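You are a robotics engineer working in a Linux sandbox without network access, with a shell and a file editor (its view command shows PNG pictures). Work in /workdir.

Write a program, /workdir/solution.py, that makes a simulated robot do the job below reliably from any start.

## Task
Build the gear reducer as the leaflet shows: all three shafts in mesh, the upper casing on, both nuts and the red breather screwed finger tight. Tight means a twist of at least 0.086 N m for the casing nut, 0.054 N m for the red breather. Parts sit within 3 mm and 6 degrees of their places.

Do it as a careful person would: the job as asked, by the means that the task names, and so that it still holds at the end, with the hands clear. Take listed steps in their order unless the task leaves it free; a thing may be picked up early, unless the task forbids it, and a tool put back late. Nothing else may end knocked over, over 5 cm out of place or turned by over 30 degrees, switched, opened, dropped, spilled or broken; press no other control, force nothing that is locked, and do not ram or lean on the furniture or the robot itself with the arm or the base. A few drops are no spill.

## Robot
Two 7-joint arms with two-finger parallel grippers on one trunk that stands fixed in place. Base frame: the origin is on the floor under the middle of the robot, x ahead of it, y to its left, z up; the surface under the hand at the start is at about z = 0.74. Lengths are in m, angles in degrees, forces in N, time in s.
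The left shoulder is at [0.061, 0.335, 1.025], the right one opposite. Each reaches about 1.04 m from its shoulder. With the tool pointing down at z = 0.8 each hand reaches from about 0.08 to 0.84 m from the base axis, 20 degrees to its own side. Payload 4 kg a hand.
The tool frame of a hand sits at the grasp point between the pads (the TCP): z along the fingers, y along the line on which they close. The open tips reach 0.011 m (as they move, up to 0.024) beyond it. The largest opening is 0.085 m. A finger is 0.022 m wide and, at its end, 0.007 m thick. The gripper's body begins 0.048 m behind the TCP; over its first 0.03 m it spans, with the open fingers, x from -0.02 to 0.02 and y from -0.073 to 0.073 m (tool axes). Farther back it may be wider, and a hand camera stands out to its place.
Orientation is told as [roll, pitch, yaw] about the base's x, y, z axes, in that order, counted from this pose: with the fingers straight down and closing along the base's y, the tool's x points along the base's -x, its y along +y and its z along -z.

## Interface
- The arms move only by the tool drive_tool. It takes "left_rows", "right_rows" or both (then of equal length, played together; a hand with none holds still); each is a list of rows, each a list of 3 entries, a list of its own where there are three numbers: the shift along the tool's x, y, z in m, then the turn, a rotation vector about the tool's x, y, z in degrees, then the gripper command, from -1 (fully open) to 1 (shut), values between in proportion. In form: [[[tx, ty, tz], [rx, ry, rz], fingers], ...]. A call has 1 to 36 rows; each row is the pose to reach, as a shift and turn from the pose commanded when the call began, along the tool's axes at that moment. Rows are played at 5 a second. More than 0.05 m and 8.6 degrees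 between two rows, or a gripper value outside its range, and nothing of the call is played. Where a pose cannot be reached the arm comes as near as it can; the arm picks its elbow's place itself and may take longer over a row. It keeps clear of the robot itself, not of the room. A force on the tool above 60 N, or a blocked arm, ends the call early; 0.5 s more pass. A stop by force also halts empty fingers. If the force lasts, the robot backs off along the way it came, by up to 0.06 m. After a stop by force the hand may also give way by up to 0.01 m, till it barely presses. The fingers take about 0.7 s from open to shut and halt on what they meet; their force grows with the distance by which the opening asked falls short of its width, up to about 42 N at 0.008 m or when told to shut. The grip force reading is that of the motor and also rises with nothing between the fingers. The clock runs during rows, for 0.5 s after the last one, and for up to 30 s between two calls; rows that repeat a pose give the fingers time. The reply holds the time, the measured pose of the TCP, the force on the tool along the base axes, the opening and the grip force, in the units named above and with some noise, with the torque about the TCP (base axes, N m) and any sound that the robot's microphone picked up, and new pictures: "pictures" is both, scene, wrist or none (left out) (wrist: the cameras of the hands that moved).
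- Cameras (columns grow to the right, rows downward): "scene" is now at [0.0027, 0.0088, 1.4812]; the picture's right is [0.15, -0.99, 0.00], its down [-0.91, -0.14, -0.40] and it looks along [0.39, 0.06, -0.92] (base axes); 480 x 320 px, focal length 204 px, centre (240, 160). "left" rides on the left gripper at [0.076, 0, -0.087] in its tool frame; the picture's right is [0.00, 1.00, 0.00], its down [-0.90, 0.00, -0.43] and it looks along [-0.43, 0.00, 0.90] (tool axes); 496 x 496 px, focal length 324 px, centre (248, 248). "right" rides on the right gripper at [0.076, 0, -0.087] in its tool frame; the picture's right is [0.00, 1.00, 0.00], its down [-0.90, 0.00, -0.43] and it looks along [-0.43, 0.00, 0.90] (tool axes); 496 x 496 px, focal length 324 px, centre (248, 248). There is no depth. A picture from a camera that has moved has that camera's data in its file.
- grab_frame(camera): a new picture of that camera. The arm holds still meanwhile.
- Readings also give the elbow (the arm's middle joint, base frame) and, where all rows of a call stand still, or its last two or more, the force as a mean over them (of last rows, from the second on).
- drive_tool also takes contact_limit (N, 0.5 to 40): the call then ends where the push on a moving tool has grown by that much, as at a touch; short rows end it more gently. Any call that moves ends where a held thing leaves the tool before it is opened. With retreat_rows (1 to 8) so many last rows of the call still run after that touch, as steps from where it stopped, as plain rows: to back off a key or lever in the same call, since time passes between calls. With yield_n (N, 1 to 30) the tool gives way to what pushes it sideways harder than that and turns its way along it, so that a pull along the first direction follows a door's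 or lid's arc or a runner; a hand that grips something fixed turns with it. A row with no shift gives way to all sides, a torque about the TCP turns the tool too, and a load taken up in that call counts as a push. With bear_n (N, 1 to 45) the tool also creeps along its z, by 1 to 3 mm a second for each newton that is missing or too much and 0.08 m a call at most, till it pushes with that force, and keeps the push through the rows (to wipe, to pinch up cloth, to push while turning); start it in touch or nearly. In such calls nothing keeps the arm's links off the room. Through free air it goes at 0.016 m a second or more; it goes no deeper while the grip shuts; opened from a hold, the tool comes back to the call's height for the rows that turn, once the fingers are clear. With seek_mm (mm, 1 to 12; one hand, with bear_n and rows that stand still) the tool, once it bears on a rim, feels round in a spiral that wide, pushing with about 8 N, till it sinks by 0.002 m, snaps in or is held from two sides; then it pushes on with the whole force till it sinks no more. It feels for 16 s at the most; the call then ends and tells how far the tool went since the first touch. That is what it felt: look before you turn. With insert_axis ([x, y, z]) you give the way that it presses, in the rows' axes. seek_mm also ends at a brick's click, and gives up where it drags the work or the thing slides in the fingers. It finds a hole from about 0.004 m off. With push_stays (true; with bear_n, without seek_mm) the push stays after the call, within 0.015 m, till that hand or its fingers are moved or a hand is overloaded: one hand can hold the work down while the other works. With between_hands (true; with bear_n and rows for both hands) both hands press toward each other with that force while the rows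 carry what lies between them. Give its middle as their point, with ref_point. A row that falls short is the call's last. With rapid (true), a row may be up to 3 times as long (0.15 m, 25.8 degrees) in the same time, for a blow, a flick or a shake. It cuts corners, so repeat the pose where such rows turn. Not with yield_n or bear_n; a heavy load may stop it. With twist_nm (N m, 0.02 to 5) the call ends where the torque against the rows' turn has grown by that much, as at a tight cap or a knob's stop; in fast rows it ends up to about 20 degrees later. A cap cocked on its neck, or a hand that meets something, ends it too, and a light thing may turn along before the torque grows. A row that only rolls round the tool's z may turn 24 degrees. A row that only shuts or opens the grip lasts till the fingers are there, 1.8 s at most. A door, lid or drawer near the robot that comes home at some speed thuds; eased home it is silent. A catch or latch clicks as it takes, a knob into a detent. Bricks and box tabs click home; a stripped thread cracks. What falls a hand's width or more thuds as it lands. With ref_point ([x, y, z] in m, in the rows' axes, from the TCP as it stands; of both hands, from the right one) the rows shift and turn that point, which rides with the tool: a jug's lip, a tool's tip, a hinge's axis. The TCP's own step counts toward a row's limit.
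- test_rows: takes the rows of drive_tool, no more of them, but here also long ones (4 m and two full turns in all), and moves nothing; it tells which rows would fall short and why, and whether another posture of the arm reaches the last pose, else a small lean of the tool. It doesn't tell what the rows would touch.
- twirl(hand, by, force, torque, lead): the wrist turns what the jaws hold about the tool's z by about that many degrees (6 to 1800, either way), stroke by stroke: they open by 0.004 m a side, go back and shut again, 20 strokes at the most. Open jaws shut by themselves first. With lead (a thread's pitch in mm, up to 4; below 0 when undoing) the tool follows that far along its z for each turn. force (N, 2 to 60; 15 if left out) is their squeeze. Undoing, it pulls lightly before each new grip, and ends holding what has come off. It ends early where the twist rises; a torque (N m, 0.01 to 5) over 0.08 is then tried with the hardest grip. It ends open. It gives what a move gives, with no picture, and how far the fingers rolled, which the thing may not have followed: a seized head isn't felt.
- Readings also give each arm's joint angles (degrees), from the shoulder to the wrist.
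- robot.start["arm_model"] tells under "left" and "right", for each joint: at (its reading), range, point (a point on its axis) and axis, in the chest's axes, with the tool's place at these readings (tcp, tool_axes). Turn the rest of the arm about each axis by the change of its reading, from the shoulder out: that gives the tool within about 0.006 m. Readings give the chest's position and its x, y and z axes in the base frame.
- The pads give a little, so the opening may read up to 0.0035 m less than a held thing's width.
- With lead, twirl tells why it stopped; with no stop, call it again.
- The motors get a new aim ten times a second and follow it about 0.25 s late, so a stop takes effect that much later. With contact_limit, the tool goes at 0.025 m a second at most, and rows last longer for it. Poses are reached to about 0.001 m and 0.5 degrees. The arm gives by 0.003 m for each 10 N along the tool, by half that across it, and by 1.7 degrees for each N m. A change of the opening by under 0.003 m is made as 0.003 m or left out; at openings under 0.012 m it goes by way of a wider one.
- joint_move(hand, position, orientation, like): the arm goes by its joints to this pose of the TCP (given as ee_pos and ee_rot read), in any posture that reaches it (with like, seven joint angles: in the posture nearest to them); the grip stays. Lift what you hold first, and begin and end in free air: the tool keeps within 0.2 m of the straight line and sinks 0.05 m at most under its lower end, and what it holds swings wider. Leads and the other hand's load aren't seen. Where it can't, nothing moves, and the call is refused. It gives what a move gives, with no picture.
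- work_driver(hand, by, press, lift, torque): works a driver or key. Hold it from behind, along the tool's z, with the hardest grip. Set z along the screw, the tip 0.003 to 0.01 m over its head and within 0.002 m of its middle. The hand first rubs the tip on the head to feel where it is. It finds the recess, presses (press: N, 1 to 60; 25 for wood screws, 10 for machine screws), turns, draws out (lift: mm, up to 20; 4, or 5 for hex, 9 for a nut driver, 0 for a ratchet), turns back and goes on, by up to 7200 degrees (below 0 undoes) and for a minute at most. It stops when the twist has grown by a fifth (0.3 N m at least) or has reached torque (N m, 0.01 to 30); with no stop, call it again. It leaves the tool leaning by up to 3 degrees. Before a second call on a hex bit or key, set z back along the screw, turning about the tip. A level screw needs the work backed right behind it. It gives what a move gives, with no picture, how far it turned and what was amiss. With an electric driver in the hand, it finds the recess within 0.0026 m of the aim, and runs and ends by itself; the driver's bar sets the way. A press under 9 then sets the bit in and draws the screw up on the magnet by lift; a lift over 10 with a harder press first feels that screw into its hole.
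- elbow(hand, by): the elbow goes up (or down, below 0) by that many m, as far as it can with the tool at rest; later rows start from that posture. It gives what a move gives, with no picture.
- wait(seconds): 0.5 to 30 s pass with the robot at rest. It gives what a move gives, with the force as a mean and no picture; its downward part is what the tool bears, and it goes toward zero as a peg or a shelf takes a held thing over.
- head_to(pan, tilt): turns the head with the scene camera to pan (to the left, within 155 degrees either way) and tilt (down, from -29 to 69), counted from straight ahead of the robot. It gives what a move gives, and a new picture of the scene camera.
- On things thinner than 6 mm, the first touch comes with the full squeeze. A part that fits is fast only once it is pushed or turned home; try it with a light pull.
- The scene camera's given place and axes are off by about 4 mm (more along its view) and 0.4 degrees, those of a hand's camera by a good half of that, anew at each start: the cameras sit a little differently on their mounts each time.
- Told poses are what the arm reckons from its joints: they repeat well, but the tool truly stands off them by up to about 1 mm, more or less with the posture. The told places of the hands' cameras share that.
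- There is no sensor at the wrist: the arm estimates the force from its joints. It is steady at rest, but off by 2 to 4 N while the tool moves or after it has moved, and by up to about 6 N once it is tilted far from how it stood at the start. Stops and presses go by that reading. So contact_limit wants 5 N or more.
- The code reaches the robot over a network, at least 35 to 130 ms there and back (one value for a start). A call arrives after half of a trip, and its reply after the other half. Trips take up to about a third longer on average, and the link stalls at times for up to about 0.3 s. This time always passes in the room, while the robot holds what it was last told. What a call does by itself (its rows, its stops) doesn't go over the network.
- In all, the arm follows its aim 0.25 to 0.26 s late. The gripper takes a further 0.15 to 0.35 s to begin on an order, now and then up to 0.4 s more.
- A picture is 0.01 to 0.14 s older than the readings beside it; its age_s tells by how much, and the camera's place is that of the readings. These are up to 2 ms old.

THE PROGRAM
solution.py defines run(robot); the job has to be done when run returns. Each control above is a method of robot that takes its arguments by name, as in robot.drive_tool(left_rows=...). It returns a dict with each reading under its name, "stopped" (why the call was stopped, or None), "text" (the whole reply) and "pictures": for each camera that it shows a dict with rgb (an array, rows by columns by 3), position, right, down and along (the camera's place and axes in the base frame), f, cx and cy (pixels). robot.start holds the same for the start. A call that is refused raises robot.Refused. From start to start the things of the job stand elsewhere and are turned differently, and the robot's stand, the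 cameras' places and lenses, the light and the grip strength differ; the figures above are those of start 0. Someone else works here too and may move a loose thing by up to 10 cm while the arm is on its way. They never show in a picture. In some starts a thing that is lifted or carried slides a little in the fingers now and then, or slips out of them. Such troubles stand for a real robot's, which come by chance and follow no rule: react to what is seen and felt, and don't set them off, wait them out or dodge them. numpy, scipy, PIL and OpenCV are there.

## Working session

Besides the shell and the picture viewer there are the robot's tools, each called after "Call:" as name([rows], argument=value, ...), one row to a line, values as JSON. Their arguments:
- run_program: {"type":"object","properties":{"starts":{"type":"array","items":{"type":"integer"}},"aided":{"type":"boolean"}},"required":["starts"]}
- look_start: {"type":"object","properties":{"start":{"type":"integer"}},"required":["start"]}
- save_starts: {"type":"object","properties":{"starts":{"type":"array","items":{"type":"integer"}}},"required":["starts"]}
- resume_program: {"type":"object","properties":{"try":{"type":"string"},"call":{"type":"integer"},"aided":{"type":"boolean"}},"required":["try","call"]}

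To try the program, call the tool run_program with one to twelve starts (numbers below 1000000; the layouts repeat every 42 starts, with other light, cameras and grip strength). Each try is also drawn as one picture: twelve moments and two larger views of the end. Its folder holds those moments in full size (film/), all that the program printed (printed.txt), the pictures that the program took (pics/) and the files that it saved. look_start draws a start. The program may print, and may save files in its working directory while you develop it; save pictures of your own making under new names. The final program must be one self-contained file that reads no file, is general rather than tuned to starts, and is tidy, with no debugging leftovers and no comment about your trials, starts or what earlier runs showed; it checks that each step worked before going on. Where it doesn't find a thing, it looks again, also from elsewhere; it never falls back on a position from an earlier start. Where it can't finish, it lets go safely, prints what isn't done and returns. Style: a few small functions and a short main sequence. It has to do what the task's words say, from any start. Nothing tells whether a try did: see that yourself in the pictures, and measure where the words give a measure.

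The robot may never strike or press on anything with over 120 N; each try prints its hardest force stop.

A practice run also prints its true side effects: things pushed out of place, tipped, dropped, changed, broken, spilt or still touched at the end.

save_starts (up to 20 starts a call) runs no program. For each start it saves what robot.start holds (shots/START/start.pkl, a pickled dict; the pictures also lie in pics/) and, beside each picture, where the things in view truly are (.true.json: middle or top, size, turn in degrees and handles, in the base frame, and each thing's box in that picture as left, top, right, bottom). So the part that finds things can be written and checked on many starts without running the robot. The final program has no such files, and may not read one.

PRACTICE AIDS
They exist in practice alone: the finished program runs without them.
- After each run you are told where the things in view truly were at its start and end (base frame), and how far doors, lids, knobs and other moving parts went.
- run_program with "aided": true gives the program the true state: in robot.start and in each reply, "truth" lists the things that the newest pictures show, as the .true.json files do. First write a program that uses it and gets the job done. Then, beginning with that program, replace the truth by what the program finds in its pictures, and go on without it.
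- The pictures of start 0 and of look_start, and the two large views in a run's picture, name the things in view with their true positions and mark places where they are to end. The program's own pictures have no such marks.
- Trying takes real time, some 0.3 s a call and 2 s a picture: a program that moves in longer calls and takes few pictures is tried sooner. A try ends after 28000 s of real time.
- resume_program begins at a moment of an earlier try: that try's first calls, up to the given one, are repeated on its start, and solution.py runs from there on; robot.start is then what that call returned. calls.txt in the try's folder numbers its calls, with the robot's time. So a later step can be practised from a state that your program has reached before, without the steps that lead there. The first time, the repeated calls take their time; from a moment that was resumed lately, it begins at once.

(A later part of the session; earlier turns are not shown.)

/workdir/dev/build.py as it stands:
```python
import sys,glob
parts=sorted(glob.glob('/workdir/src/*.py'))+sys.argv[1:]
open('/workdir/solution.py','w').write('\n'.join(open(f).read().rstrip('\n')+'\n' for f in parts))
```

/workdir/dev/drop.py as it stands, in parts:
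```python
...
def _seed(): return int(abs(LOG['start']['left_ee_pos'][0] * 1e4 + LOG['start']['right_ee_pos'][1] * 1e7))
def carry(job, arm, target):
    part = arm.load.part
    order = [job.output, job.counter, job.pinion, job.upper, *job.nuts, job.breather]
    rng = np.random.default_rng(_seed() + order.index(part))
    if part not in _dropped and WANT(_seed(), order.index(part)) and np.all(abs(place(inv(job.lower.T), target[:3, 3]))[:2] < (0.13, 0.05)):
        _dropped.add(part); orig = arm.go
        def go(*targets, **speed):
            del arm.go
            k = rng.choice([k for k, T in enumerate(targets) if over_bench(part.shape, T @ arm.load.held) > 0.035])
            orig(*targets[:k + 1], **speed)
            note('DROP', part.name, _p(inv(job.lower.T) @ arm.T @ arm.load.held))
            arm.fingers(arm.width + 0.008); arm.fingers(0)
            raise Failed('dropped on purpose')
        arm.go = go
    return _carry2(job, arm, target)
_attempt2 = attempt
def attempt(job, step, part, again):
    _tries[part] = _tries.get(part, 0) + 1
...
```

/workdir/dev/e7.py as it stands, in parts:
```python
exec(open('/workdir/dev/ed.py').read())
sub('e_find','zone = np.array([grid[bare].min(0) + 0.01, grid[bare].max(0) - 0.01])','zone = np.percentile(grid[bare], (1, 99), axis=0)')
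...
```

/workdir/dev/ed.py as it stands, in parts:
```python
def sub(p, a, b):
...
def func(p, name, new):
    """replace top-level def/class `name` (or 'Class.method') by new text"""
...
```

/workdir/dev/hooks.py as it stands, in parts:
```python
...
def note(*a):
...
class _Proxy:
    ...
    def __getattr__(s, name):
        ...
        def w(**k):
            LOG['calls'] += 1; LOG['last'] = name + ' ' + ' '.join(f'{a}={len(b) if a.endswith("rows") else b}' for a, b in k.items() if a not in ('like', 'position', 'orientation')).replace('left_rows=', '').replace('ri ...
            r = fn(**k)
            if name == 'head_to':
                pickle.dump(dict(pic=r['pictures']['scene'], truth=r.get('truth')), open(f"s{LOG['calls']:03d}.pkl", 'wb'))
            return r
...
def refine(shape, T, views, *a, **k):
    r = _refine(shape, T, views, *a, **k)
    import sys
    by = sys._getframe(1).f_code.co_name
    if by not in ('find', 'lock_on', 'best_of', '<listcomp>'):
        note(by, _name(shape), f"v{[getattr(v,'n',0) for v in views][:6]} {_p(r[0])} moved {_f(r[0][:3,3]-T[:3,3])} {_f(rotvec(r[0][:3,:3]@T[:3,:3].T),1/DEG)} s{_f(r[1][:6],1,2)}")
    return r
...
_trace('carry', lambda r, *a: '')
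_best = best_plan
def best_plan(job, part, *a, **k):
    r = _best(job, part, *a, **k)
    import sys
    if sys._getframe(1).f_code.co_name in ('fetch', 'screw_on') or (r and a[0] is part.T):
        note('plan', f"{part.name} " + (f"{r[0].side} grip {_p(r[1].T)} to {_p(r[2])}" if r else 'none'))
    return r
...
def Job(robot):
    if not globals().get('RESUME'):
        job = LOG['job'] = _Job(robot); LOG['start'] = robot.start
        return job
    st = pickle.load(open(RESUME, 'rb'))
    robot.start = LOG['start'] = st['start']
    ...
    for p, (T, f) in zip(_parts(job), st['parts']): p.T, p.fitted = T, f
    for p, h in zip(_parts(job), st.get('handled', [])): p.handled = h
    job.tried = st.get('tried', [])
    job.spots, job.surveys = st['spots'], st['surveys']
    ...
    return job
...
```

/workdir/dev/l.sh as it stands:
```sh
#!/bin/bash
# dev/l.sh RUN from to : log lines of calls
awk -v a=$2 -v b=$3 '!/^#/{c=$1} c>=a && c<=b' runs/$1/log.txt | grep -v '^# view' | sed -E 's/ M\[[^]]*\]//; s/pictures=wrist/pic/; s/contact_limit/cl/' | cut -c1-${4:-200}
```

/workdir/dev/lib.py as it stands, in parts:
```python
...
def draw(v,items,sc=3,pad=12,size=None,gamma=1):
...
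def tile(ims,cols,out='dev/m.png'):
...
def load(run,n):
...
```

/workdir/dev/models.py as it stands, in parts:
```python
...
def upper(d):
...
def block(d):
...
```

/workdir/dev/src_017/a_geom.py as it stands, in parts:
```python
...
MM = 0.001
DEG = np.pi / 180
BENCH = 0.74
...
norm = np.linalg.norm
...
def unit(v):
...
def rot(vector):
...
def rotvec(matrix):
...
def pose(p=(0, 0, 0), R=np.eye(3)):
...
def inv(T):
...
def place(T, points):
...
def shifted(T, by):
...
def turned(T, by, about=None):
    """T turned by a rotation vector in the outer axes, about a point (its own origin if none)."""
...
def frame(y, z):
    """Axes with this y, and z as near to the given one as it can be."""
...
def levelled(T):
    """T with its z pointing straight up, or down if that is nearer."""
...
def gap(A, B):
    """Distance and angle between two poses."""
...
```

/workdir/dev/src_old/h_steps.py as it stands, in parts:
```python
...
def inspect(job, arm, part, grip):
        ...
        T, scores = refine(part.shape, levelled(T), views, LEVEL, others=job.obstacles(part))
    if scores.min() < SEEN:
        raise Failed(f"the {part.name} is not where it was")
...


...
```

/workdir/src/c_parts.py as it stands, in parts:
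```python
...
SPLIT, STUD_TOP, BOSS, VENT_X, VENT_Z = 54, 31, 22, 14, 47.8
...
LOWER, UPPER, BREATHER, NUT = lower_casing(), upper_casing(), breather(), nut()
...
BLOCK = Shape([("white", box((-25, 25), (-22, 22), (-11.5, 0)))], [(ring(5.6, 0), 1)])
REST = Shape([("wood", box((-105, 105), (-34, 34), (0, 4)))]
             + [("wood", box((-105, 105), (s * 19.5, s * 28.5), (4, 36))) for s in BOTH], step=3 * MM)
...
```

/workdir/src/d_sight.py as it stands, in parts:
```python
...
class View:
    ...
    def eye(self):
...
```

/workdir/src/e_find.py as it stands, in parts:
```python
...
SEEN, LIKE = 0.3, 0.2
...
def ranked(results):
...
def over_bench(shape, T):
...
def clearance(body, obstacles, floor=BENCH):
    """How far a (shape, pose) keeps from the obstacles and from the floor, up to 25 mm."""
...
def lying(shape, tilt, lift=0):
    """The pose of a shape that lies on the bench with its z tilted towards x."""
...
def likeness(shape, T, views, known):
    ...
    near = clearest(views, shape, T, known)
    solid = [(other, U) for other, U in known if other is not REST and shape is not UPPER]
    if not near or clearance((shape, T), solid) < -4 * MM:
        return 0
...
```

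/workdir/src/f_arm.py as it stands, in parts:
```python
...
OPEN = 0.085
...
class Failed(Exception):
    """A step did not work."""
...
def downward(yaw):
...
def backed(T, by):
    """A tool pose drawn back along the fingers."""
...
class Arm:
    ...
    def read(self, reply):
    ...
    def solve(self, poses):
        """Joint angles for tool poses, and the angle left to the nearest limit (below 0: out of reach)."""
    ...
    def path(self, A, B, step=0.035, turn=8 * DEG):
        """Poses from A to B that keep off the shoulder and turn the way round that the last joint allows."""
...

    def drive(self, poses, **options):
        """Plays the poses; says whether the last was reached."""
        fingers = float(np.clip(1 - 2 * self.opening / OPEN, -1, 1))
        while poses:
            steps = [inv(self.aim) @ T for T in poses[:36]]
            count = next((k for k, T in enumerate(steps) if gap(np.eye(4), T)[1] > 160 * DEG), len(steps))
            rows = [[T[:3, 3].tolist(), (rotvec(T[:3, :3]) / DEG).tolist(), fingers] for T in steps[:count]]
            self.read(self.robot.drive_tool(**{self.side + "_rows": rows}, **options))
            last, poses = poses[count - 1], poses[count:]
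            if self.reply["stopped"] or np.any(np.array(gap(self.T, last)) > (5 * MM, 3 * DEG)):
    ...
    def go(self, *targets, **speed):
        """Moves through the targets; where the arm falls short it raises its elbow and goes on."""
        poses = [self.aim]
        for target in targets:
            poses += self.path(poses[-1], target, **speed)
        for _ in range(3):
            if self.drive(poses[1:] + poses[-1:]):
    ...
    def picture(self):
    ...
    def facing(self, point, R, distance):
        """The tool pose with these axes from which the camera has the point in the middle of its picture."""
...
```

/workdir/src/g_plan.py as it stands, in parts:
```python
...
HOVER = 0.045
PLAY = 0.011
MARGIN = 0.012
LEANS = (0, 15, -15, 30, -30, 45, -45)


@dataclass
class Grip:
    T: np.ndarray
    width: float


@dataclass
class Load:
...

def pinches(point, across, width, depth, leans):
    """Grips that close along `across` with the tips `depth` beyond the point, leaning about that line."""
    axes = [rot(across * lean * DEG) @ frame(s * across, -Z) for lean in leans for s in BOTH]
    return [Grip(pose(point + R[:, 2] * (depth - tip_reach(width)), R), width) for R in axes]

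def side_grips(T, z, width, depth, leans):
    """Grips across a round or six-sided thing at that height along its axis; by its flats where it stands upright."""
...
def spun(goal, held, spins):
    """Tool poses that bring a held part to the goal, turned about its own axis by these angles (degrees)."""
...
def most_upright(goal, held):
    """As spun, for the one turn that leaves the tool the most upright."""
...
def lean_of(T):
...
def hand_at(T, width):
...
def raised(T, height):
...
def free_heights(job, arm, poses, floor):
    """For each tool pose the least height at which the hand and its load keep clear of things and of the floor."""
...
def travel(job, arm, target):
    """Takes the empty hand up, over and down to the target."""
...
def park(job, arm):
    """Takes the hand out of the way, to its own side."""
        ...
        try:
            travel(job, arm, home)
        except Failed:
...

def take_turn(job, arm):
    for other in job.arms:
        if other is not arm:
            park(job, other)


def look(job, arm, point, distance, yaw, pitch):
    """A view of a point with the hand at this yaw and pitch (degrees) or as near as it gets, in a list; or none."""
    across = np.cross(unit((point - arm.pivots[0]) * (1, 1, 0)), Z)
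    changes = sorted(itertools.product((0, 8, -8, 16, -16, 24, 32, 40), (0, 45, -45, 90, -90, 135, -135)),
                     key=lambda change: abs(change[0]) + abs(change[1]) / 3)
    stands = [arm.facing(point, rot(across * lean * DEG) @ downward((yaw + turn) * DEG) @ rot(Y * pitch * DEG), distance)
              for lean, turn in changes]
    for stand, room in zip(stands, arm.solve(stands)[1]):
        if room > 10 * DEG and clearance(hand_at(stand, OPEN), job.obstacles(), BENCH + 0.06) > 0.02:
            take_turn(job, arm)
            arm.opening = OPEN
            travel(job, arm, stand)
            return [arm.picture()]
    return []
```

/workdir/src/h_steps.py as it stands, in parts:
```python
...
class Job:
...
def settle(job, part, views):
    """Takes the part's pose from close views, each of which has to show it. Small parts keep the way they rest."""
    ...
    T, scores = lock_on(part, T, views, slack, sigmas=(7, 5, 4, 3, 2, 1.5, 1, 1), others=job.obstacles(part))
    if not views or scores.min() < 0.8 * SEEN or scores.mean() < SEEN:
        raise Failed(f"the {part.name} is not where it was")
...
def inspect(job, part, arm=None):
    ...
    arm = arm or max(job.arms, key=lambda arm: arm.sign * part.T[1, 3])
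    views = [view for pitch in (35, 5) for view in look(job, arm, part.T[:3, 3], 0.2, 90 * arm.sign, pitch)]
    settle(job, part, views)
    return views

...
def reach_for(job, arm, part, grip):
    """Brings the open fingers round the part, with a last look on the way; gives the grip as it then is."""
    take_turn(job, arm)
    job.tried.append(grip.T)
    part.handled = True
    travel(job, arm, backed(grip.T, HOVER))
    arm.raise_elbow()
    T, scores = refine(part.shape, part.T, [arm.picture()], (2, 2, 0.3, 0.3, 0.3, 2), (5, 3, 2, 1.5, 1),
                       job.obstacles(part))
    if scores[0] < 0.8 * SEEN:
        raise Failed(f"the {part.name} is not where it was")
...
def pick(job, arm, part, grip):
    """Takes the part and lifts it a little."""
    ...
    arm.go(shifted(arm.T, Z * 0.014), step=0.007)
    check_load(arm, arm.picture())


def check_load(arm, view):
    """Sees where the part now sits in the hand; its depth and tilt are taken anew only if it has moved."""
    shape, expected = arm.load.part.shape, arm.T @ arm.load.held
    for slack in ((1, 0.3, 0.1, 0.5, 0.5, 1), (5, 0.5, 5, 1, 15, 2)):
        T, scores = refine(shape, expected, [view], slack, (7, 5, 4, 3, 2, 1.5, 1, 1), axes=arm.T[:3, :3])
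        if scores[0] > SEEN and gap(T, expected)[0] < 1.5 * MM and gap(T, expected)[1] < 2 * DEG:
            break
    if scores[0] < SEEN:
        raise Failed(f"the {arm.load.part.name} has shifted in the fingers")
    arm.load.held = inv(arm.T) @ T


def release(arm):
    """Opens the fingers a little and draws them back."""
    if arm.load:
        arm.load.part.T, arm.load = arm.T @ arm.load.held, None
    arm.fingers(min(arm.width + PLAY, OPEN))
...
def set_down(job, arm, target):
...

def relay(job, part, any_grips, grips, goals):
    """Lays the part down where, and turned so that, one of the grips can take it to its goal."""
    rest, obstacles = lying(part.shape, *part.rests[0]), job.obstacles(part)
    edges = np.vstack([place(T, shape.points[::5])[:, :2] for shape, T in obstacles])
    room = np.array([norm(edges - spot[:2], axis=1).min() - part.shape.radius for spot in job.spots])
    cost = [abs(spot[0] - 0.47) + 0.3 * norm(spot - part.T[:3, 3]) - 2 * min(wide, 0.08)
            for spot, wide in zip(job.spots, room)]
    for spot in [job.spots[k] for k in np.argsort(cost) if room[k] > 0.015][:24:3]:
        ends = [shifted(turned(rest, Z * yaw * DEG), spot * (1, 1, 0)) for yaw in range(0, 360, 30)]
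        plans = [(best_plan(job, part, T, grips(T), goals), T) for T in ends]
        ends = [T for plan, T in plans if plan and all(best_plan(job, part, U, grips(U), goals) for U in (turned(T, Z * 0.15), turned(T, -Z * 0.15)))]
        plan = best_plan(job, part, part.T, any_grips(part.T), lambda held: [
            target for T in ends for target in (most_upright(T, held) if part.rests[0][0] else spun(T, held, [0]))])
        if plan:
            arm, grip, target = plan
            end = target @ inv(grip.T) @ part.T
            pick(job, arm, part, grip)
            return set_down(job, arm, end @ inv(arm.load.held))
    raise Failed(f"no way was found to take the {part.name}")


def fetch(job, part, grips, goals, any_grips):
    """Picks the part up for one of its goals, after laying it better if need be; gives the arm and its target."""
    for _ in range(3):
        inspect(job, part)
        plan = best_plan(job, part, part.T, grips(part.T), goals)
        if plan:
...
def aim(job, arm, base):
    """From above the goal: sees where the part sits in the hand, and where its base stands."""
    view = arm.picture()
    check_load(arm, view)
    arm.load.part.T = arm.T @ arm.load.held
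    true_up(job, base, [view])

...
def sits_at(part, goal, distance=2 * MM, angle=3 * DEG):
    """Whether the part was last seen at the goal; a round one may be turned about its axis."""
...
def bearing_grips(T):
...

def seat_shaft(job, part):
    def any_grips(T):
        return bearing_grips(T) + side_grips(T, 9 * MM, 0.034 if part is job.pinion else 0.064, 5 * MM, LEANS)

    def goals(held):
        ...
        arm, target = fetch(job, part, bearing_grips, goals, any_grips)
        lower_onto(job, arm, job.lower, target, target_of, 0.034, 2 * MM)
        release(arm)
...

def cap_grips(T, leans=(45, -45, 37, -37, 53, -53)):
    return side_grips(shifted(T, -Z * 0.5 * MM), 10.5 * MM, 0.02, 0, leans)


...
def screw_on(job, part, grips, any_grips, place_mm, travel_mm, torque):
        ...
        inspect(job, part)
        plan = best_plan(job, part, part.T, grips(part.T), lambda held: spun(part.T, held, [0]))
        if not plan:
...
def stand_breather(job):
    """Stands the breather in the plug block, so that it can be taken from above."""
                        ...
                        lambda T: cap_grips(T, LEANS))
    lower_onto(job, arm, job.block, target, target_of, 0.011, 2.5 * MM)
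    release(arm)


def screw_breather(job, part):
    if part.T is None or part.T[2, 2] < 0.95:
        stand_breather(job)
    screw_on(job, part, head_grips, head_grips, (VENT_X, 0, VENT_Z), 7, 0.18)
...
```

```bash
cd /workdir && cat dev/ed.py && cp -r src dev/src_018 && cat > dev/p2.py <<'EOF'
exec(open('/workdir/dev/ed.py').read())
sub('e_find', '''    solid = [(other, U) for other, U in known if other is not REST and shape is not UPPER]
    if not near or clearance((shape, T), solid) < -4 * MM:''', '''    solid = [(other, U) for other, U in known if not {shape, other} & {UPPER, REST, BLOCK}]
    if not near or clearance((shape, T), solid) < -3 * MM - 0.05 * shape.radius:''')

sub('f_arm', '''    def drive(self, poses, **options):
        """Plays the poses; says whether the last was reached."""
        fingers = float(np.clip(1 - 2 * self.opening / OPEN, -1, 1))
        while poses:
            steps = [inv(self.aim) @ T for T in poses[:36]]
            count = next((k for k, T in enumerate(steps) if gap(np.eye(4), T)[1] > 160 * DEG), len(steps))
            rows = [[T[:3, 3].tolist(), (rotvec(T[:3, :3]) / DEG).tolist(), fingers] for T in steps[:count]]
            self.read(self.robot.drive_tool(**{self.side + "_rows": rows}, **options))
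''', '''    def route(self, targets, **speed):
        poses = [self.aim]
        for target in targets:
            poses += self.path(poses[-1], target, **speed)
        return poses

    def rows(self, poses):
        fingers = float(np.clip(1 - 2 * self.opening / OPEN, -1, 1))
        return {self.side + "_rows": [[T[:3, 3].tolist(), (rotvec(T[:3, :3]) / DEG).tolist(), fingers]
                                      for T in inv(self.aim) @ poses]}

    def reaches(self, targets):
        """Asks the robot whether the arm would get through the targets."""
        poses = self.route(targets, step=0.12, turn=40 * DEG)
        try:
            return "every row is in reach" in self.robot.test_rows(**self.rows(poses[::-len(poses) // 36][::-1]))["text"]
        except self.robot.Refused:
            return False

    def drive(self, poses, **options):
        """Plays the poses; says whether the last was reached."""
        while poses:
            count = len(list(itertools.takewhile(lambda T: gap(self.aim, T)[1] < 160 * DEG, poses[:36])))
            self.read(self.robot.drive_tool(**self.rows(poses[:count]), **options))
''')
sub('f_arm', '''        poses = [self.aim]
        for target in targets:
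            poses += self.path(poses[-1], target, **speed)
        for _ in range(3):''', '''        poses = self.route(targets, **speed)
        for _ in range(3):''')

func('g_plan', 'best_plan', '''def plans(job, part, T, grips, goals):
    """Each (arm, grip, tool pose at the goal) that takes a part from T to goals(pose in the hand), easiest first."""
    obstacles, takes = job.obstacles(part), {}
    pairs = [(grip, target) for grip in grips if lean_of(grip.T) < 62 * DEG
             for target in goals(inv(grip.T) @ T) if lean_of(target) < 62 * DEG]

    def effort(arm, grip, target, room):
        repeats = sum(np.dot(gap(grip.T, U), (1, 0.05)) < 0.02 for U in job.tried)
        return (lean_of(grip.T) + lean_of(target) + 2 * max(20 * DEG - room, 0) - 0.05 * room + grip.doubt
                + 0.2 * gap(grip.T, target)[0] - 0.3 * arm.sign * T[1, 3] + 0.4 * repeats)

    def free(U, width, things):
        return all(clearance(hand_at(backed(U, by), width + PLAY), things, BENCH - MM) > 1.5 * MM
                   for by in (0, HOVER / 2, HOVER))

    poses = [V for grip, target in pairs for U in (grip.T, target) for V in (U, over(U))]
    options = [(arm, *pair, room) for arm in job.arms if pairs
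               for pair, room in zip(pairs, arm.solve(poses)[1].reshape(-1, 4).min(1))
               if room > 2 * DEG and min(arm.sign * T[1, 3], arm.sign * pair[1][1, 3]) > -ACROSS]
    for arm, grip, target, _ in sorted(options, key=lambda option: effort(*option)):
        if id(grip) not in takes:
            takes[id(grip)] = free(grip.T, grip.width, obstacles + [(part.shape, T)])
        if takes[id(grip)] and free(target, grip.width, obstacles):
            yield arm, grip, target


def best_plan(job, part, grips, goals):
    """The easiest plan for the part where it lies that the robot says it can follow, or None."""
    for arm, grip, target in itertools.islice(plans(job, part, part.T, grips, goals), 20):
        take_turn(job, arm)
        if arm.reaches([raised(arm.T, 0.9), over(grip.T), grip.T, raised(grip.T, 0.85), raised(target, 0.85), target]):
            return arm, grip, target
    return None
''')
sub('g_plan', '''MARGIN = 0.012
''', '''MARGIN = 0.012
ACROSS = 0.27
''')
sub('g_plan', '''class Grip:
    T: np.ndarray
    width: float
''', '''class Grip:
    """The tool's pose, the part's width there, and how much less sure this grip is than others."""
    T: np.ndarray
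    width: float
    doubt: float = 0.0
''')
sub('g_plan', '''def pinches(point, across, width, depth, leans):''', '''def pinches(point, across, width, depth, leans, doubt=0.0):''')
sub('g_plan', '''R), width) for R in axes]''', '''R), width, doubt) for R in axes]''')
func('g_plan', 'side_grips', '''def side_grips(T, z, *pinch):
    """Grips across a round or six-sided thing at that height along its axis; by its flats where it stands upright."""
    flats = [T[:3, :3] @ rot(Z * turn * DEG) @ X for turn in (30, 90, 150)]
    lines = flats if abs(T[2, 2]) > 0.95 else [np.cross(Z, T[:3, 2])]
    return [grip for line in lines for grip in pinches(place(T, Z * z), unit(line * (1, 1, 0)), *pinch)]
''')
sub('g_plan', '''def plans(job''', '''def over(T):
    return raised(backed(T, HOVER), 0.9)


def plans(job''')
func('g_plan', 'travel', '''def way_over(job, arm, target):
    """The poses that take the empty hand up, over and down to the target."""
    floor = BENCH + 0.065 * (norm((target - arm.T)[:2, 3]) > 0.04)
    height = free_heights(job, arm, [arm.T, *arm.path(arm.T, target, 0.02, 12 * DEG)], floor).max()
    if height == np.inf:
        raise Failed(f"the {arm.side} hand has no free way")
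    return raised(arm.T, height), raised(target, height), target
''')
func('g_plan', 'carry', '''def carry(job, arm, target):
    """Takes the load to the target low over the bench, round tall things rather than over them."""
    beside = [shifted(target, rot(Z * turn * DEG) @ X * 0.12) for turn in range(0, 360, 45)]
    lines, ways = [arm.path(arm.T, target, 0.02)], []
    if norm((target - arm.T)[:2, 3]) > 0.04:
        lines += [arm.path(arm.T, via, 0.02) + arm.path(via, target, 0.02) for via in beside]
    for line in [[arm.T, *line] for line in lines]:
        heights = maximum_filter1d(free_heights(job, arm, line, BENCH), 3)
        if heights.max() < np.inf:
            way = [pose((*T[:2, 3], z), T[:3, :3]) for T, z in zip(line, heights)]
            cost = sum(0.02 + over_bench(arm.load.part.shape, T @ arm.load.held) for T in way)
            ways.append((-cost - 100 * np.sum(arm.solve(way)[1] < 0), [*way[:-1], raised(target, heights[-1]), target]))
    if not ways:
        raise Failed(f"there is no free way for the {arm.load.part.name}")
    ways = [way for _, way in ranked(ways)]
    arm.go(*next(filter(arm.reaches, ways), ways[0]), step=0.021, turn=8.1 * DEG)
''')
sub('g_plan', '''            travel(job, arm, home)''', '''            arm.go(*way_over(job, arm, home))''')
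func('g_plan', 'take_turn', '''def take_turn(job, arm):
    """Parks the other arm, and this one too if its shoulder has twisted far from the usual posture."""
    for other in job.arms:
        if other is not arm or abs(arm.joints[2]) > 80 * DEG:
            park(job, other)
''')
func('g_plan', 'look', '''def look(job, arm, point, distance, yaw, pitch):
    """A view of a point with the hand at this yaw and pitch (degrees) or as near as it gets, in a list; or none."""
    across = np.cross(unit((point - arm.pivots[0]) * (1, 1, 0)), Z)
    changes = itertools.product((0, 8, -8, 16, -16, 24, 32, 40), (0, 45, -45, 90, -90, 135, -135), (0, 0.02, 0.08))
    stands = [arm.facing(point, rot(across * lean * DEG) @ downward((yaw + turn) * DEG) @ rot(Y * pitch * DEG),
                         distance + more)
              for lean, turn, more in sorted(changes, key=lambda change: np.abs(change) @ (1, 0.33, 250))]
    stands = (stand for stand, room in zip(stands, arm.solve(stands)[1])
              if room > 10 * DEG and clearance(hand_at(stand, OPEN), job.obstacles(), BENCH + 0.06) > 0.02)
    for stand in itertools.islice(stands, 12):
        take_turn(job, arm)
        arm.opening = OPEN
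        way = way_over(job, arm, stand)
        if arm.reaches(way):
            arm.go(*way)
            return [arm.picture()]
    return []
''')
sub('h_steps', '''    travel(job, arm, backed(grip.T, HOVER))''', '''    arm.go(*way_over(job, arm, backed(grip.T, HOVER)))''')
sub('h_steps', '''    take_turn(job, arm)
    job.tried''', '''    job.tried''')
sub('h_steps', '''    views = [view for pitch in (35, 5) for view in look(job, arm, part.T[:3, 3], 0.2, 90 * arm.sign, pitch)]
    settle(job, part, views)
    return views''', '''    for arm in sorted(job.arms, key=lambda other: other is not arm):
        views = [view for pitch in (35, 5) for view in look(job, arm, part.T[:3, 3], 0.2, 90 * arm.sign, pitch)]
        if views:
            settle(job, part, views)
            return views
    raise Failed(f"the {part.name} is out of reach")''')
sub('h_steps', '''    if not views or scores.min()''', '''    if scores.min()''')
func('h_steps', 'check_load', '''def check_load(arm, view):
    """Sees where the part now sits in the hand; its depth and tilt are taken anew only if it has moved."""
    shape, expected = arm.load.part.shape, arm.T @ arm.load.held

    def fit(slack, slid=0.0):
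        T, scores = refine(shape, shifted(expected, arm.T[:3, 2] * slid), [view], slack, (7, 5, 4, 3, 2, 1.5, 1, 1),
                           axes=arm.T[:3, :3])
        return scores[0] - 6 * abs(slid), T

    score, T = fit((1, 0.3, 0.1, 0.5, 0.5, 1))
    if score < SEEN or gap(T, expected)[0] > 1.5 * MM or gap(T, expected)[1] > 2 * DEG:
        score, T = ranked(fit((5, 0.5, 5, 1, 15, 2), slid * MM) for slid in (0, 8, -8))[0]
    if score < SEEN:
        raise Failed(f"the {arm.load.part.name} has shifted in the fingers")
    arm.load.held = inv(arm.T) @ T
''')
func('h_steps', 'relay', '''def relay(job, part, any_grips, grips, goals):
    """Lays the part down where, and turned so that, one of the grips can take it to its goal."""
    rest, obstacles = lying(part.shape, *part.rests[0]), job.obstacles(part)
    edges = np.vstack([place(T, shape.points[::5])[:, :2] for shape, T in obstacles])
    room = np.array([norm(edges - spot[:2], axis=1).min() - part.shape.radius for spot in job.spots])
    cost = [abs(spot[0] - 0.47) + 0.3 * norm(spot - part.T[:3, 3]) + 0.2 * abs(spot[1]) - 2 * min(wide, 0.08)
            for spot, wide in zip(job.spots, room)]

    def will_do(T):
        return all(any(plans(job, part, U, grips(U), goals)) for U in (turned(T, Z * off) for off in (0, 0.15, -0.15)))

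    for spot in [job.spots[k] for k in np.argsort(cost) if room[k] > 0.015][:40:4]:
        ends = [shifted(turned(rest, Z * yaw * DEG), spot * (1, 1, 0)) for yaw in range(0, 360, 30)]
        ends = list(filter(will_do, ends))
        plan = best_plan(job, part, any_grips(part.T), lambda held: [
            target for T in ends for target in (most_upright(T, held) if part.rests[0][0] else spun(T, held, [0]))])
        if plan:
            arm, grip, target = plan
            end = target @ inv(grip.T) @ part.T
            pick(job, arm, part, grip)
            return set_down(job, arm, end @ inv(arm.load.held))
    raise Failed(f"no way was found to take the {part.name}")
''')
sub('h_steps', '''best_plan(job, part, part.T, grips(part.T), goals)''', '''best_plan(job, part, grips(part.T), goals)''')
sub('h_steps', '''best_plan(job, part, part.T, grips(part.T), lambda held: spun(part.T, held, [0]))''', '''best_plan(job, part, grips(part.T), lambda held: spun(part.T, held, [0]))''')
sub('h_steps', '''        return bearing_grips(T) + side_grips(T, 9 * MM, 0.034 if part is job.pinion else 0.064, 5 * MM, LEANS)
''', '''        return bearing_grips(T) + [grip for depth, doubt in ((13, 0.2), (6, 0.8))
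                                   for grip in side_grips(T, 9 * MM, gear_width, depth * MM, LEANS, doubt)]
''')
sub('h_steps', '''def seat_shaft(job, part):
''', '''def seat_shaft(job, part):
    gear_width, clear = (0.034, 0.023) if part is job.pinion else (0.064, 0.034)

''')
sub('h_steps', '''target, target_of, 0.034, 2 * MM)''', '''target, target_of, clear, 2 * MM)''')
sub('h_steps', '''def cap_grips(T, leans=(45, -45, 37, -37, 53, -53)):
    return side_grips(shifted(T, -Z * 0.5 * MM), 10.5 * MM, 0.02, 0, leans)
''', '''def cap_grips(T, leans=(45, -45, 37, -37, 53, -53)):
    return side_grips(shifted(T, -Z * 0.5 * MM), 10.5 * MM, 0.02, 0, leans if T[2, 2] < 0.5 else LEANS)
''')
sub('h_steps', '''    if part.T is None or part.T[2, 2] < 0.95:
        stand_breather(job)''', '''    holes = [job.upper.T @ pose((VENT_X * MM, 0, VENT_Z * MM)), *[job.block.T] * (job.block.T is not None)]
    if not any(sits_at(part, hole, 0.009, 12 * DEG) for hole in holes):
        stand_breather(job)''')
EOF
python3 dev/p2.py && python3 - <<'EOF'
import re
s=open('/workdir/dev/hooks.py').read()
s=s.replace("""    if sys._getframe(1).f_code.co_name in ('fetch', 'screw_on') or (r and a[0] is part.T):""","""    if sys._getframe(1).f_code.co_name in ('fetch', 'screw_on') or r:""")
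s=s.replace("""            r = fn(**k)
""","""            r = fn(**k)
            if name == 'test_rows' and 'every' not in r['text']: note('test', r['text'][:130])
""")
s=s.replace("""    if by not in ('find', 'lock_on', 'best_of', '<listcomp>'):
        note(by,""","""    if by not in ('find', 'lock_on', 'best_of', '<listcomp>'):
        note('check_load' if by == 'fit' else by,""")
open('/workdir/dev/hooks.py','w').write(s)
EOF
grep -n "travel\|best_plan" src/*.py; python3 -c "
for n in (1,2,35,36,37,72,73,100):
    p=list(range(n)); q=p[::-len(p)//36][::-1]; print(n,len(q),q[-1],q[0])"
```

```text
def sub(p, a, b):
    p='/workdir/src/'+p+'.py' if '/' not in p else p
    s=open(p).read(); assert s.count(a)==1, (p, a, s.count(a)); open(p,'w').write(s.replace(a,b))
def func(p, name, new):
    """replace top-level def/class `name` (or 'Class.method') by new text"""
    import ast
    p='/workdir/src/'+p+'.py'
    s=open(p).read(); body=ast.parse(s).body
    for n in name.split('.'):
        node=next(x for x in body if getattr(x,'name',None)==n); body=getattr(node,'body',[])
    L=s.split('\n'); a=min([node.lineno]+[d.lineno for d in node.decorator_list])-1
    if new.strip(): L[a:node.end_lineno]=new.strip('\n').split('\n')
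    else: L[a:node.end_lineno+(1 if '.' in name else 2)]=[]
    open(p,'w').write('\n'.join(L))
src/g_plan.py:93:def best_plan(job, part, grips, goals):
src/h_steps.py:214:        plan = best_plan(job, part, any_grips(part.T), lambda held: [
src/h_steps.py:228:        plan = best_plan(job, part, grips(part.T), goals)
src/h_steps.py:385:def screw_on(job, part, grips, any_grips, place_mm, travel_mm, torque):
src/h_steps.py:386:    """Screws the part down to its place on the upper casing, from travel_mm above that."""
src/h_steps.py:388:    start = shifted(seat, Z * travel_mm * MM)
src/h_steps.py:391:        plan = best_plan(job, part, grips(part.T), lambda held: spun(part.T, held, [0]))
src/h_steps.py:398:        start_thread(job, arm, target, (np.array(place_mm) + Z * travel_mm) * MM)
1 1 0 0
2 2 1 0
35 35 34 0
36 36 35 0
37 19 36 0
72 36 71 1
73 25 72 0
100 34 99 0
```

```bash
cd /workdir && dev/l.sh 018_start47 700 730 200 | grep -v "^[0-9]* [0-9.]* . D 1 pic"; cat > dev/t6.py <<'EOF'
exec(open('/workdir/dev/lib.py').read())
ims=[]
for n in range(287,296):
    v=load('018_start47',n); 
    items=[(BLOCK,v.d['parts'][4])]
    if v.d['load']: items.append((BREATHER,v.d['tool']@v.d['load'][1]))
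    else: items.append((BREATHER,v.d['parts'][8]))
    print(n,[(t['name'],t['centre']) for t in v.d['truth'] if 'breather' in t['name'] or 'block' in t['name']])
    try: ims.append(draw(v,items[1:] if n<291 else items,size=420,pad=25))
    except Exception as e: print(e)
tile(ims,3)
EOF
python3 dev/t6.py
```

```text
# settle red breather v[289] [562.6, -311.6, 749.6] z[-0.716, 0.696, 0.041] x[0.361, 0.421, -0.832] moved [0.4, -0.9, -0.0] s[0.54]
# plan red breather right grip [544.6, -294.1, 769.1] z[0.432, -0.419, -0.799] x[-0.573, 0.557, -0.602] to [502.2, -414.3, 777.4] z[-0.345, -0.692, -0.634] x[-0.283, -0.568, 0.773]
701 1561.4 r D 15 p[525.2 -275.8 804.2] r[0.1 -37.1 -44.2] F[1.3 2.8 2.1] w85.2 g0.1 q[50.0 43.0 30.0 121.0 61.0 18.0 49.0]   
# reach_for BREATHER v[290] [565.2, -313.3, 750.0] z[-0.719, 0.694, 0.043] x[0.358, 0.423, -0.832] moved [2.6, -1.7, 0.2] [0.1, 0.1, 0.2] s[0.49]
703 1564.3 r D 3 p[525.2 -275.9 804.4] r[0.1 -37.1 -44.2] F[1.4 2.8 2.1] w30.8 g0.1 q[50.0 43.0 30.0 121.0 61.0 18.0 49.0]   
704 1565.3 r D 2 p[538.3 -287.7 785.6] r[-0.2 -37.1 -43.7] F[1.7 2.6 1.4] w30.8 g0.1 q[49.0 47.0 33.0 120.0 64.0 13.0 46.0]   
705 1567.3 r D 7 cl=10 p[547.6 -295.4 769.0] r[-0.1 -37.1 -43.7] F[2.6 1.2 1.9] w30.8 g0.1 q[50.0 51.0 36.0 119.0 66.0 9.0 44.0]   
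706 1569.0 r D 3 p[547.8 -295.4 770.0] r[-0.1 -37.1 -43.8] F[2.9 1.4 3.9] w20.1 g27.9 q[50.0 51.0 36.0 119.0 66.0 9.0 44.0]   
707 1570.4 r D 4 p[548.0 -295.4 783.6] r[-0.1 -37.1 -43.7] F[1.6 2.0 1.4] w20.1 g27.0 q[48.0 48.0 33.0 119.0 64.0 12.0 47.0]   
# check_load BREATHER v[291] [566.6, -313.7, 764.6] z[-0.722, 0.691, 0.04] x[0.357, 0.422, -0.833] moved [1.1, -0.5, 1.0] [-0.2, -0.1, 0.2] s[0.42]
# check_load BREATHER v[291] [563.1, -309.9, 766.3] z[-0.723, 0.689, 0.049] x[0.338, 0.414, -0.845] moved [-2.4, 3.3, 2.6] [-0.8, 1.2, 0.3] s[0.53]
709 1580.0 r D 27 p[436.6 -374.6 783.8] r[37.1 14.5 152.6] F[3.4 0.7 0.9] w20.1 g27.3 q[52.0 58.0 50.0 110.0 -6.0 42.0 -40.0]   
710 1585.0 r D 22 p[501.7 -414.0 800.7] r[0.5 50.6 63.8] F[0.6 -0.2 1.7] w20.1 g27.8 q[46.0 80.0 72.0 82.0 -24.0 75.0 -99.0]   
# carry  [2.7s]
# check_load BREATHER v[292] [494.2, -429.1, 779.2] z[0.015, 0.006, 1.0] x[-0.854, -0.52, 0.016] moved [0.0, -0.1, 0.1] [-0.1, 0.3, 0.2] s[0.63]
# true_up BLOCK v[292] [495.9, -429.7, 751.5] z[0.0, -0.0, 1.0] x[-0.008, 1.0, 0.0] moved [1.8, 0.9, 0.0] [-0.0, 0.0, 0.5] s[0.66]
712 1587.7 r D 6 p[503.4 -415.3 784.2] r[-0.5 49.8 63.0] F[2.1 -0.2 2.6] w20.1 g28.2 q[45.0 81.0 71.0 82.0 -26.0 73.0 -100.0]   
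713 1589.7 r D 6 cl=10 p[503.2 -415.0 777.9] r[-0.5 49.8 62.9] F[3.2 -1.6 3.1] w20.1 g27.8 q[45.0 82.0 70.0 82.0 -26.0 73.0 -100.0] STOP stopped in row 6 (right hand): the force on the tool changed by
714 1591.2 r D 3 cl=10 p[503.4 -414.7 777.7] r[-0.8 50.1 62.8] F[2.8 -1.1 2.5] w20.1 g28.1 q[45.0 82.0 70.0 82.0 -26.0 73.0 -100.0] STOP stopped in row 3 (right hand): the force on the tool changed by
# short 4.406369916512776
715 1592.8 r D 5 p[502.5 -415.4 796.4] r[-0.4 49.7 63.0] F[4.3 -0.2 1.1] w20.1 g27.5 q[46.0 80.0 71.0 83.0 -25.0 74.0 -99.0]   
# check_load BREATHER v[293] [495.3, -430.3, 774.5] z[0.009, 0.007, 1.0] x[-0.851, -0.525, 0.012] moved [-0.1, -0.1, 0.2] [-0.6, 0.6, 0.4] s[0.64]
# true_up BLOCK v[293] [495.0, -430.5, 751.5] z[0.0, -0.0, 1.0] x[-0.005, 1.0, 0.0] moved [-0.9, -0.8, 0.0] [-0.0, 0.0, -0.2] s[0.67]
717 1595.0 r D 4 p[501.7 -416.0 783.8] r[-0.7 49.0 62.8] F[3.3 -0.4 3.6] w20.1 g27.8 q[45.0 80.0 70.0 83.0 -26.0 72.0 -100.0]   
718 1597.1 r D 6 cl=10 p[501.5 -415.8 777.9] r[-0.7 49.5 62.7] F[2.8 -0.4 3.9] w20.1 g27.9 q[45.0 81.0 70.0 83.0 -26.0 72.0 -100.0] STOP stopped in row 6 (right hand): the force on the tool changed by
719 1598.5 r D 3 cl=10 p[502.0 -415.8 778.3] r[-0.9 48.6 62.6] F[3.0 -0.7 3.6] w20.1 g27.6 q[45.0 80.0 70.0 83.0 -26.0 72.0 -100.0] STOP stopped in row 3 (right hand): the force on the tool changed by
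# short 4.929342570277218
720 1600.1 r D 5 p[502.4 -415.5 795.8] r[-0.5 49.3 62.8] F[1.9 0.0 0.7] w20.1 g27.7 q[45.0 79.0 71.0 83.0 -25.0 73.0 -99.0]   
# check_load BREATHER v[294] [494.9, -430.4, 774.1] z[0.013, 0.012, 1.0] x[-0.85, -0.527, 0.017] moved [-0.1, -0.1, 0.1] [-0.6, 0.4, 0.3] s[0.63]
# true_up BLOCK v[294] [494.6, -430.9, 751.5] z[0.0, -0.0, 1.0] x[-0.015, 1.0, 0.0] moved [-0.4, -0.4, 0.0] [-0.0, 0.0, 0.6] s[0.69]
722 1602.4 r D 4 p[501.2 -417.0 784.4] r[-0.9 48.5 62.5] F[3.2 -1.5 1.7] w20.1 g27.7 q[45.0 80.0 70.0 84.0 -26.0 72.0 -100.0]   
723 1604.3 r D 6 cl=10 p[501.5 -416.8 778.4] r[-0.9 48.6 62.6] F[3.3 -2.8 3.5] w20.1 g27.9 q[45.0 80.0 70.0 84.0 -26.0 72.0 -100.0] STOP stopped in row 6 (right hand): the force on the tool changed by
724 1605.7 r D 3 cl=10 p[501.6 -416.3 778.3] r[-1.1 48.8 62.3] F[3.6 -1.8 2.6] w20.1 g27.7 q[45.0 80.0 70.0 83.0 -26.0 72.0 -100.0] STOP stopped in row 3 (right hand): the force on the tool changed by
# short 4.852114424299447
725 1607.3 r D 5 p[500.7 -416.6 796.0] r[-1.1 47.6 62.3] F[3.6 -1.2 1.0] w20.1 g27.7 q[45.0 78.0 70.0 85.0 -25.0 72.0 -99.0]   
# check_load BREATHER v[295] [493.8, -431.2, 773.9] z[-0.003, 0.001, 1.0] x[-0.849, -0.528, -0.002] moved [-0.0, -0.2, 0.1] [-0.7, 0.2, 0.1] s[0.63]
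# true_up BLOCK v[295] [493.3, -431.8, 751.5] z[0.0, -0.0, 1.0] x[-0.015, 1.0, 0.0] moved [-1.2, -0.9, 0.0] [-0.0, 0.0, -0.0] s[0.61]
727 1609.5 r D 4 p[499.6 -417.4 784.6] r[-0.7 47.2 63.1] F[3.8 0.8 2.1] w20.1 g27.4 q[45.0 78.0 69.0 85.0 -26.0 70.0 -99.0]   
728 1611.4 r D 6 cl=10 p[499.9 -417.4 778.7] r[-0.8 47.4 62.6] F[1.8 0.6 3.8] w20.1 g27.4 q[45.0 79.0 69.0 85.0 -26.0 70.0 -100.0] STOP stopped in row 6 (right hand): the force on the tool changed by 
729 1612.8 r D 3 cl=10 p[500.1 -416.9 778.5] r[-0.9 47.9 62.5] F[2.1 1.0 4.3] w20.1 g27.9 q[45.0 79.0 69.0 84.0 -26.0 71.0 -100.0] STOP stopped in row 3 (right hand): the force on the tool changed by 
# short 4.949117413322379
730 1614.4 r D 5 p[500.1 -417.7 796.6] r[-0.5 47.5 62.8] F[2.4 -0.6 1.7] w20.1 g27.4 q[45.0 77.0 70.0 85.0 -25.0 72.0 -99.0]   
# MISHAP the red breather would not go down into its place
# ENDED 16 call 730 cpu 6
# STEP 17 red breather
287 [('red breather', [0.559, -0.307, 0.75]), ('plug block', [0.495, -0.43, 0.746])]
288 [('red breather', [0.559, -0.307, 0.75]), ('plug block', [0.495, -0.43, 0.746])]
289 [('red breather', [0.559, -0.307, 0.75]), ('plug block', [0.495, -0.43, 0.746])]
290 [('red breather', [0.559, -0.307, 0.75]), ('plug block', [0.495, -0.43, 0.746])]
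291 [('red breather', [0.56, -0.307, 0.764]), ('plug block', [0.495, -0.43, 0.746])]
292 [('red breather', [0.493, -0.43, 0.781]), ('plug block', [0.495, -0.43, 0.746])]
293 [('red breather', [0.494, -0.432, 0.776]), ('plug block', [0.494, -0.431, 0.746])]
294 [('red breather', [0.493, -0.432, 0.776]), ('plug block', [0.494, -0.431, 0.746])]
295 [('red breather', [0.492, -0.432, 0.775]), ('plug block', [0.492, -0.432, 0.746])]
```

View /workdir/dev/m.png

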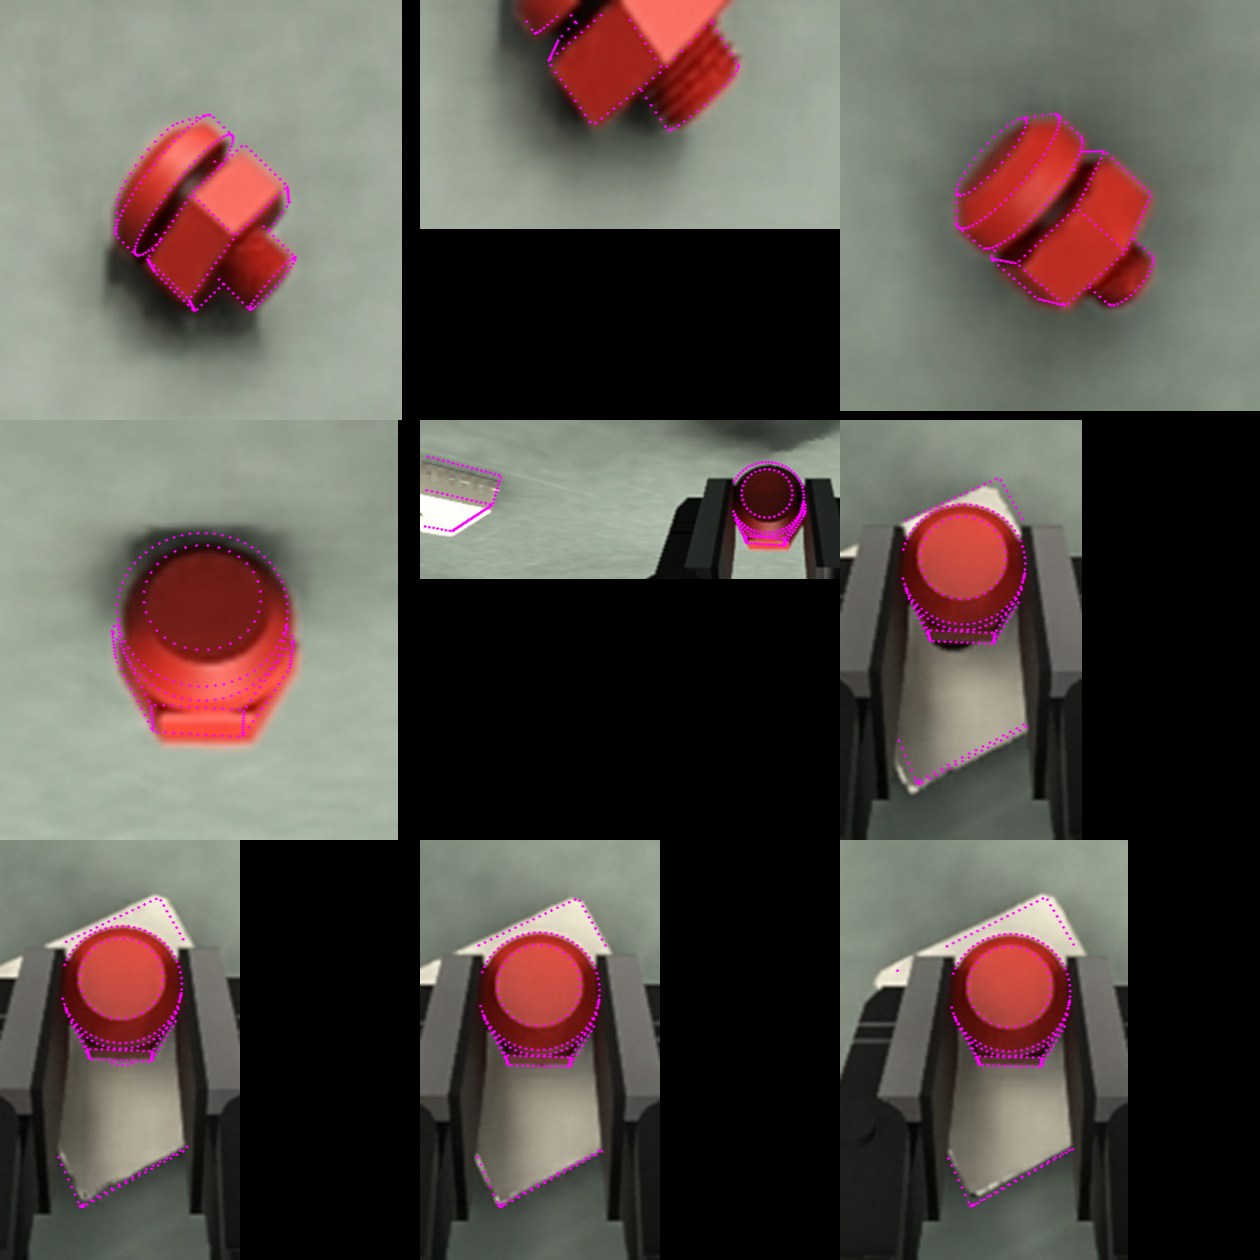

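```bash
cd /workdir && cat > dev/p3.py <<'EOF'
exec(open('/workdir/dev/ed.py').read())
sub('h_steps', '''    T, scores = refine(part.shape, part.T, [arm.picture()], (2, 2, 0.3, 0.3, 0.3, 2), (5, 3, 2, 1.5, 1),
                       job.obstacles(part))
''', '''    view = arm.picture()
    sight = frame(view.T[:3, 0], part.T[:3, 3] - view.eye)
    T, scores = refine(part.shape, part.T, [view], (2, 2, 0.2, 0.3, 0.3, 2), (5, 3, 2, 1.5, 1), job.obstacles(part), sight)
''')
sub('h_steps', '''target_of, 0.011, 2.5 * MM)
    release(arm)
''', '''target_of, 0.011, 5.5 * MM)
    release(arm)
    part.T = levelled(pose(job.block.T[:3, 3], part.T[:3, :3]))
''')
EOF
python3 dev/p3.py && python3 dev/build.py dev/hooks.py && python3 -c "import solution"
```

```text
(no output)
```

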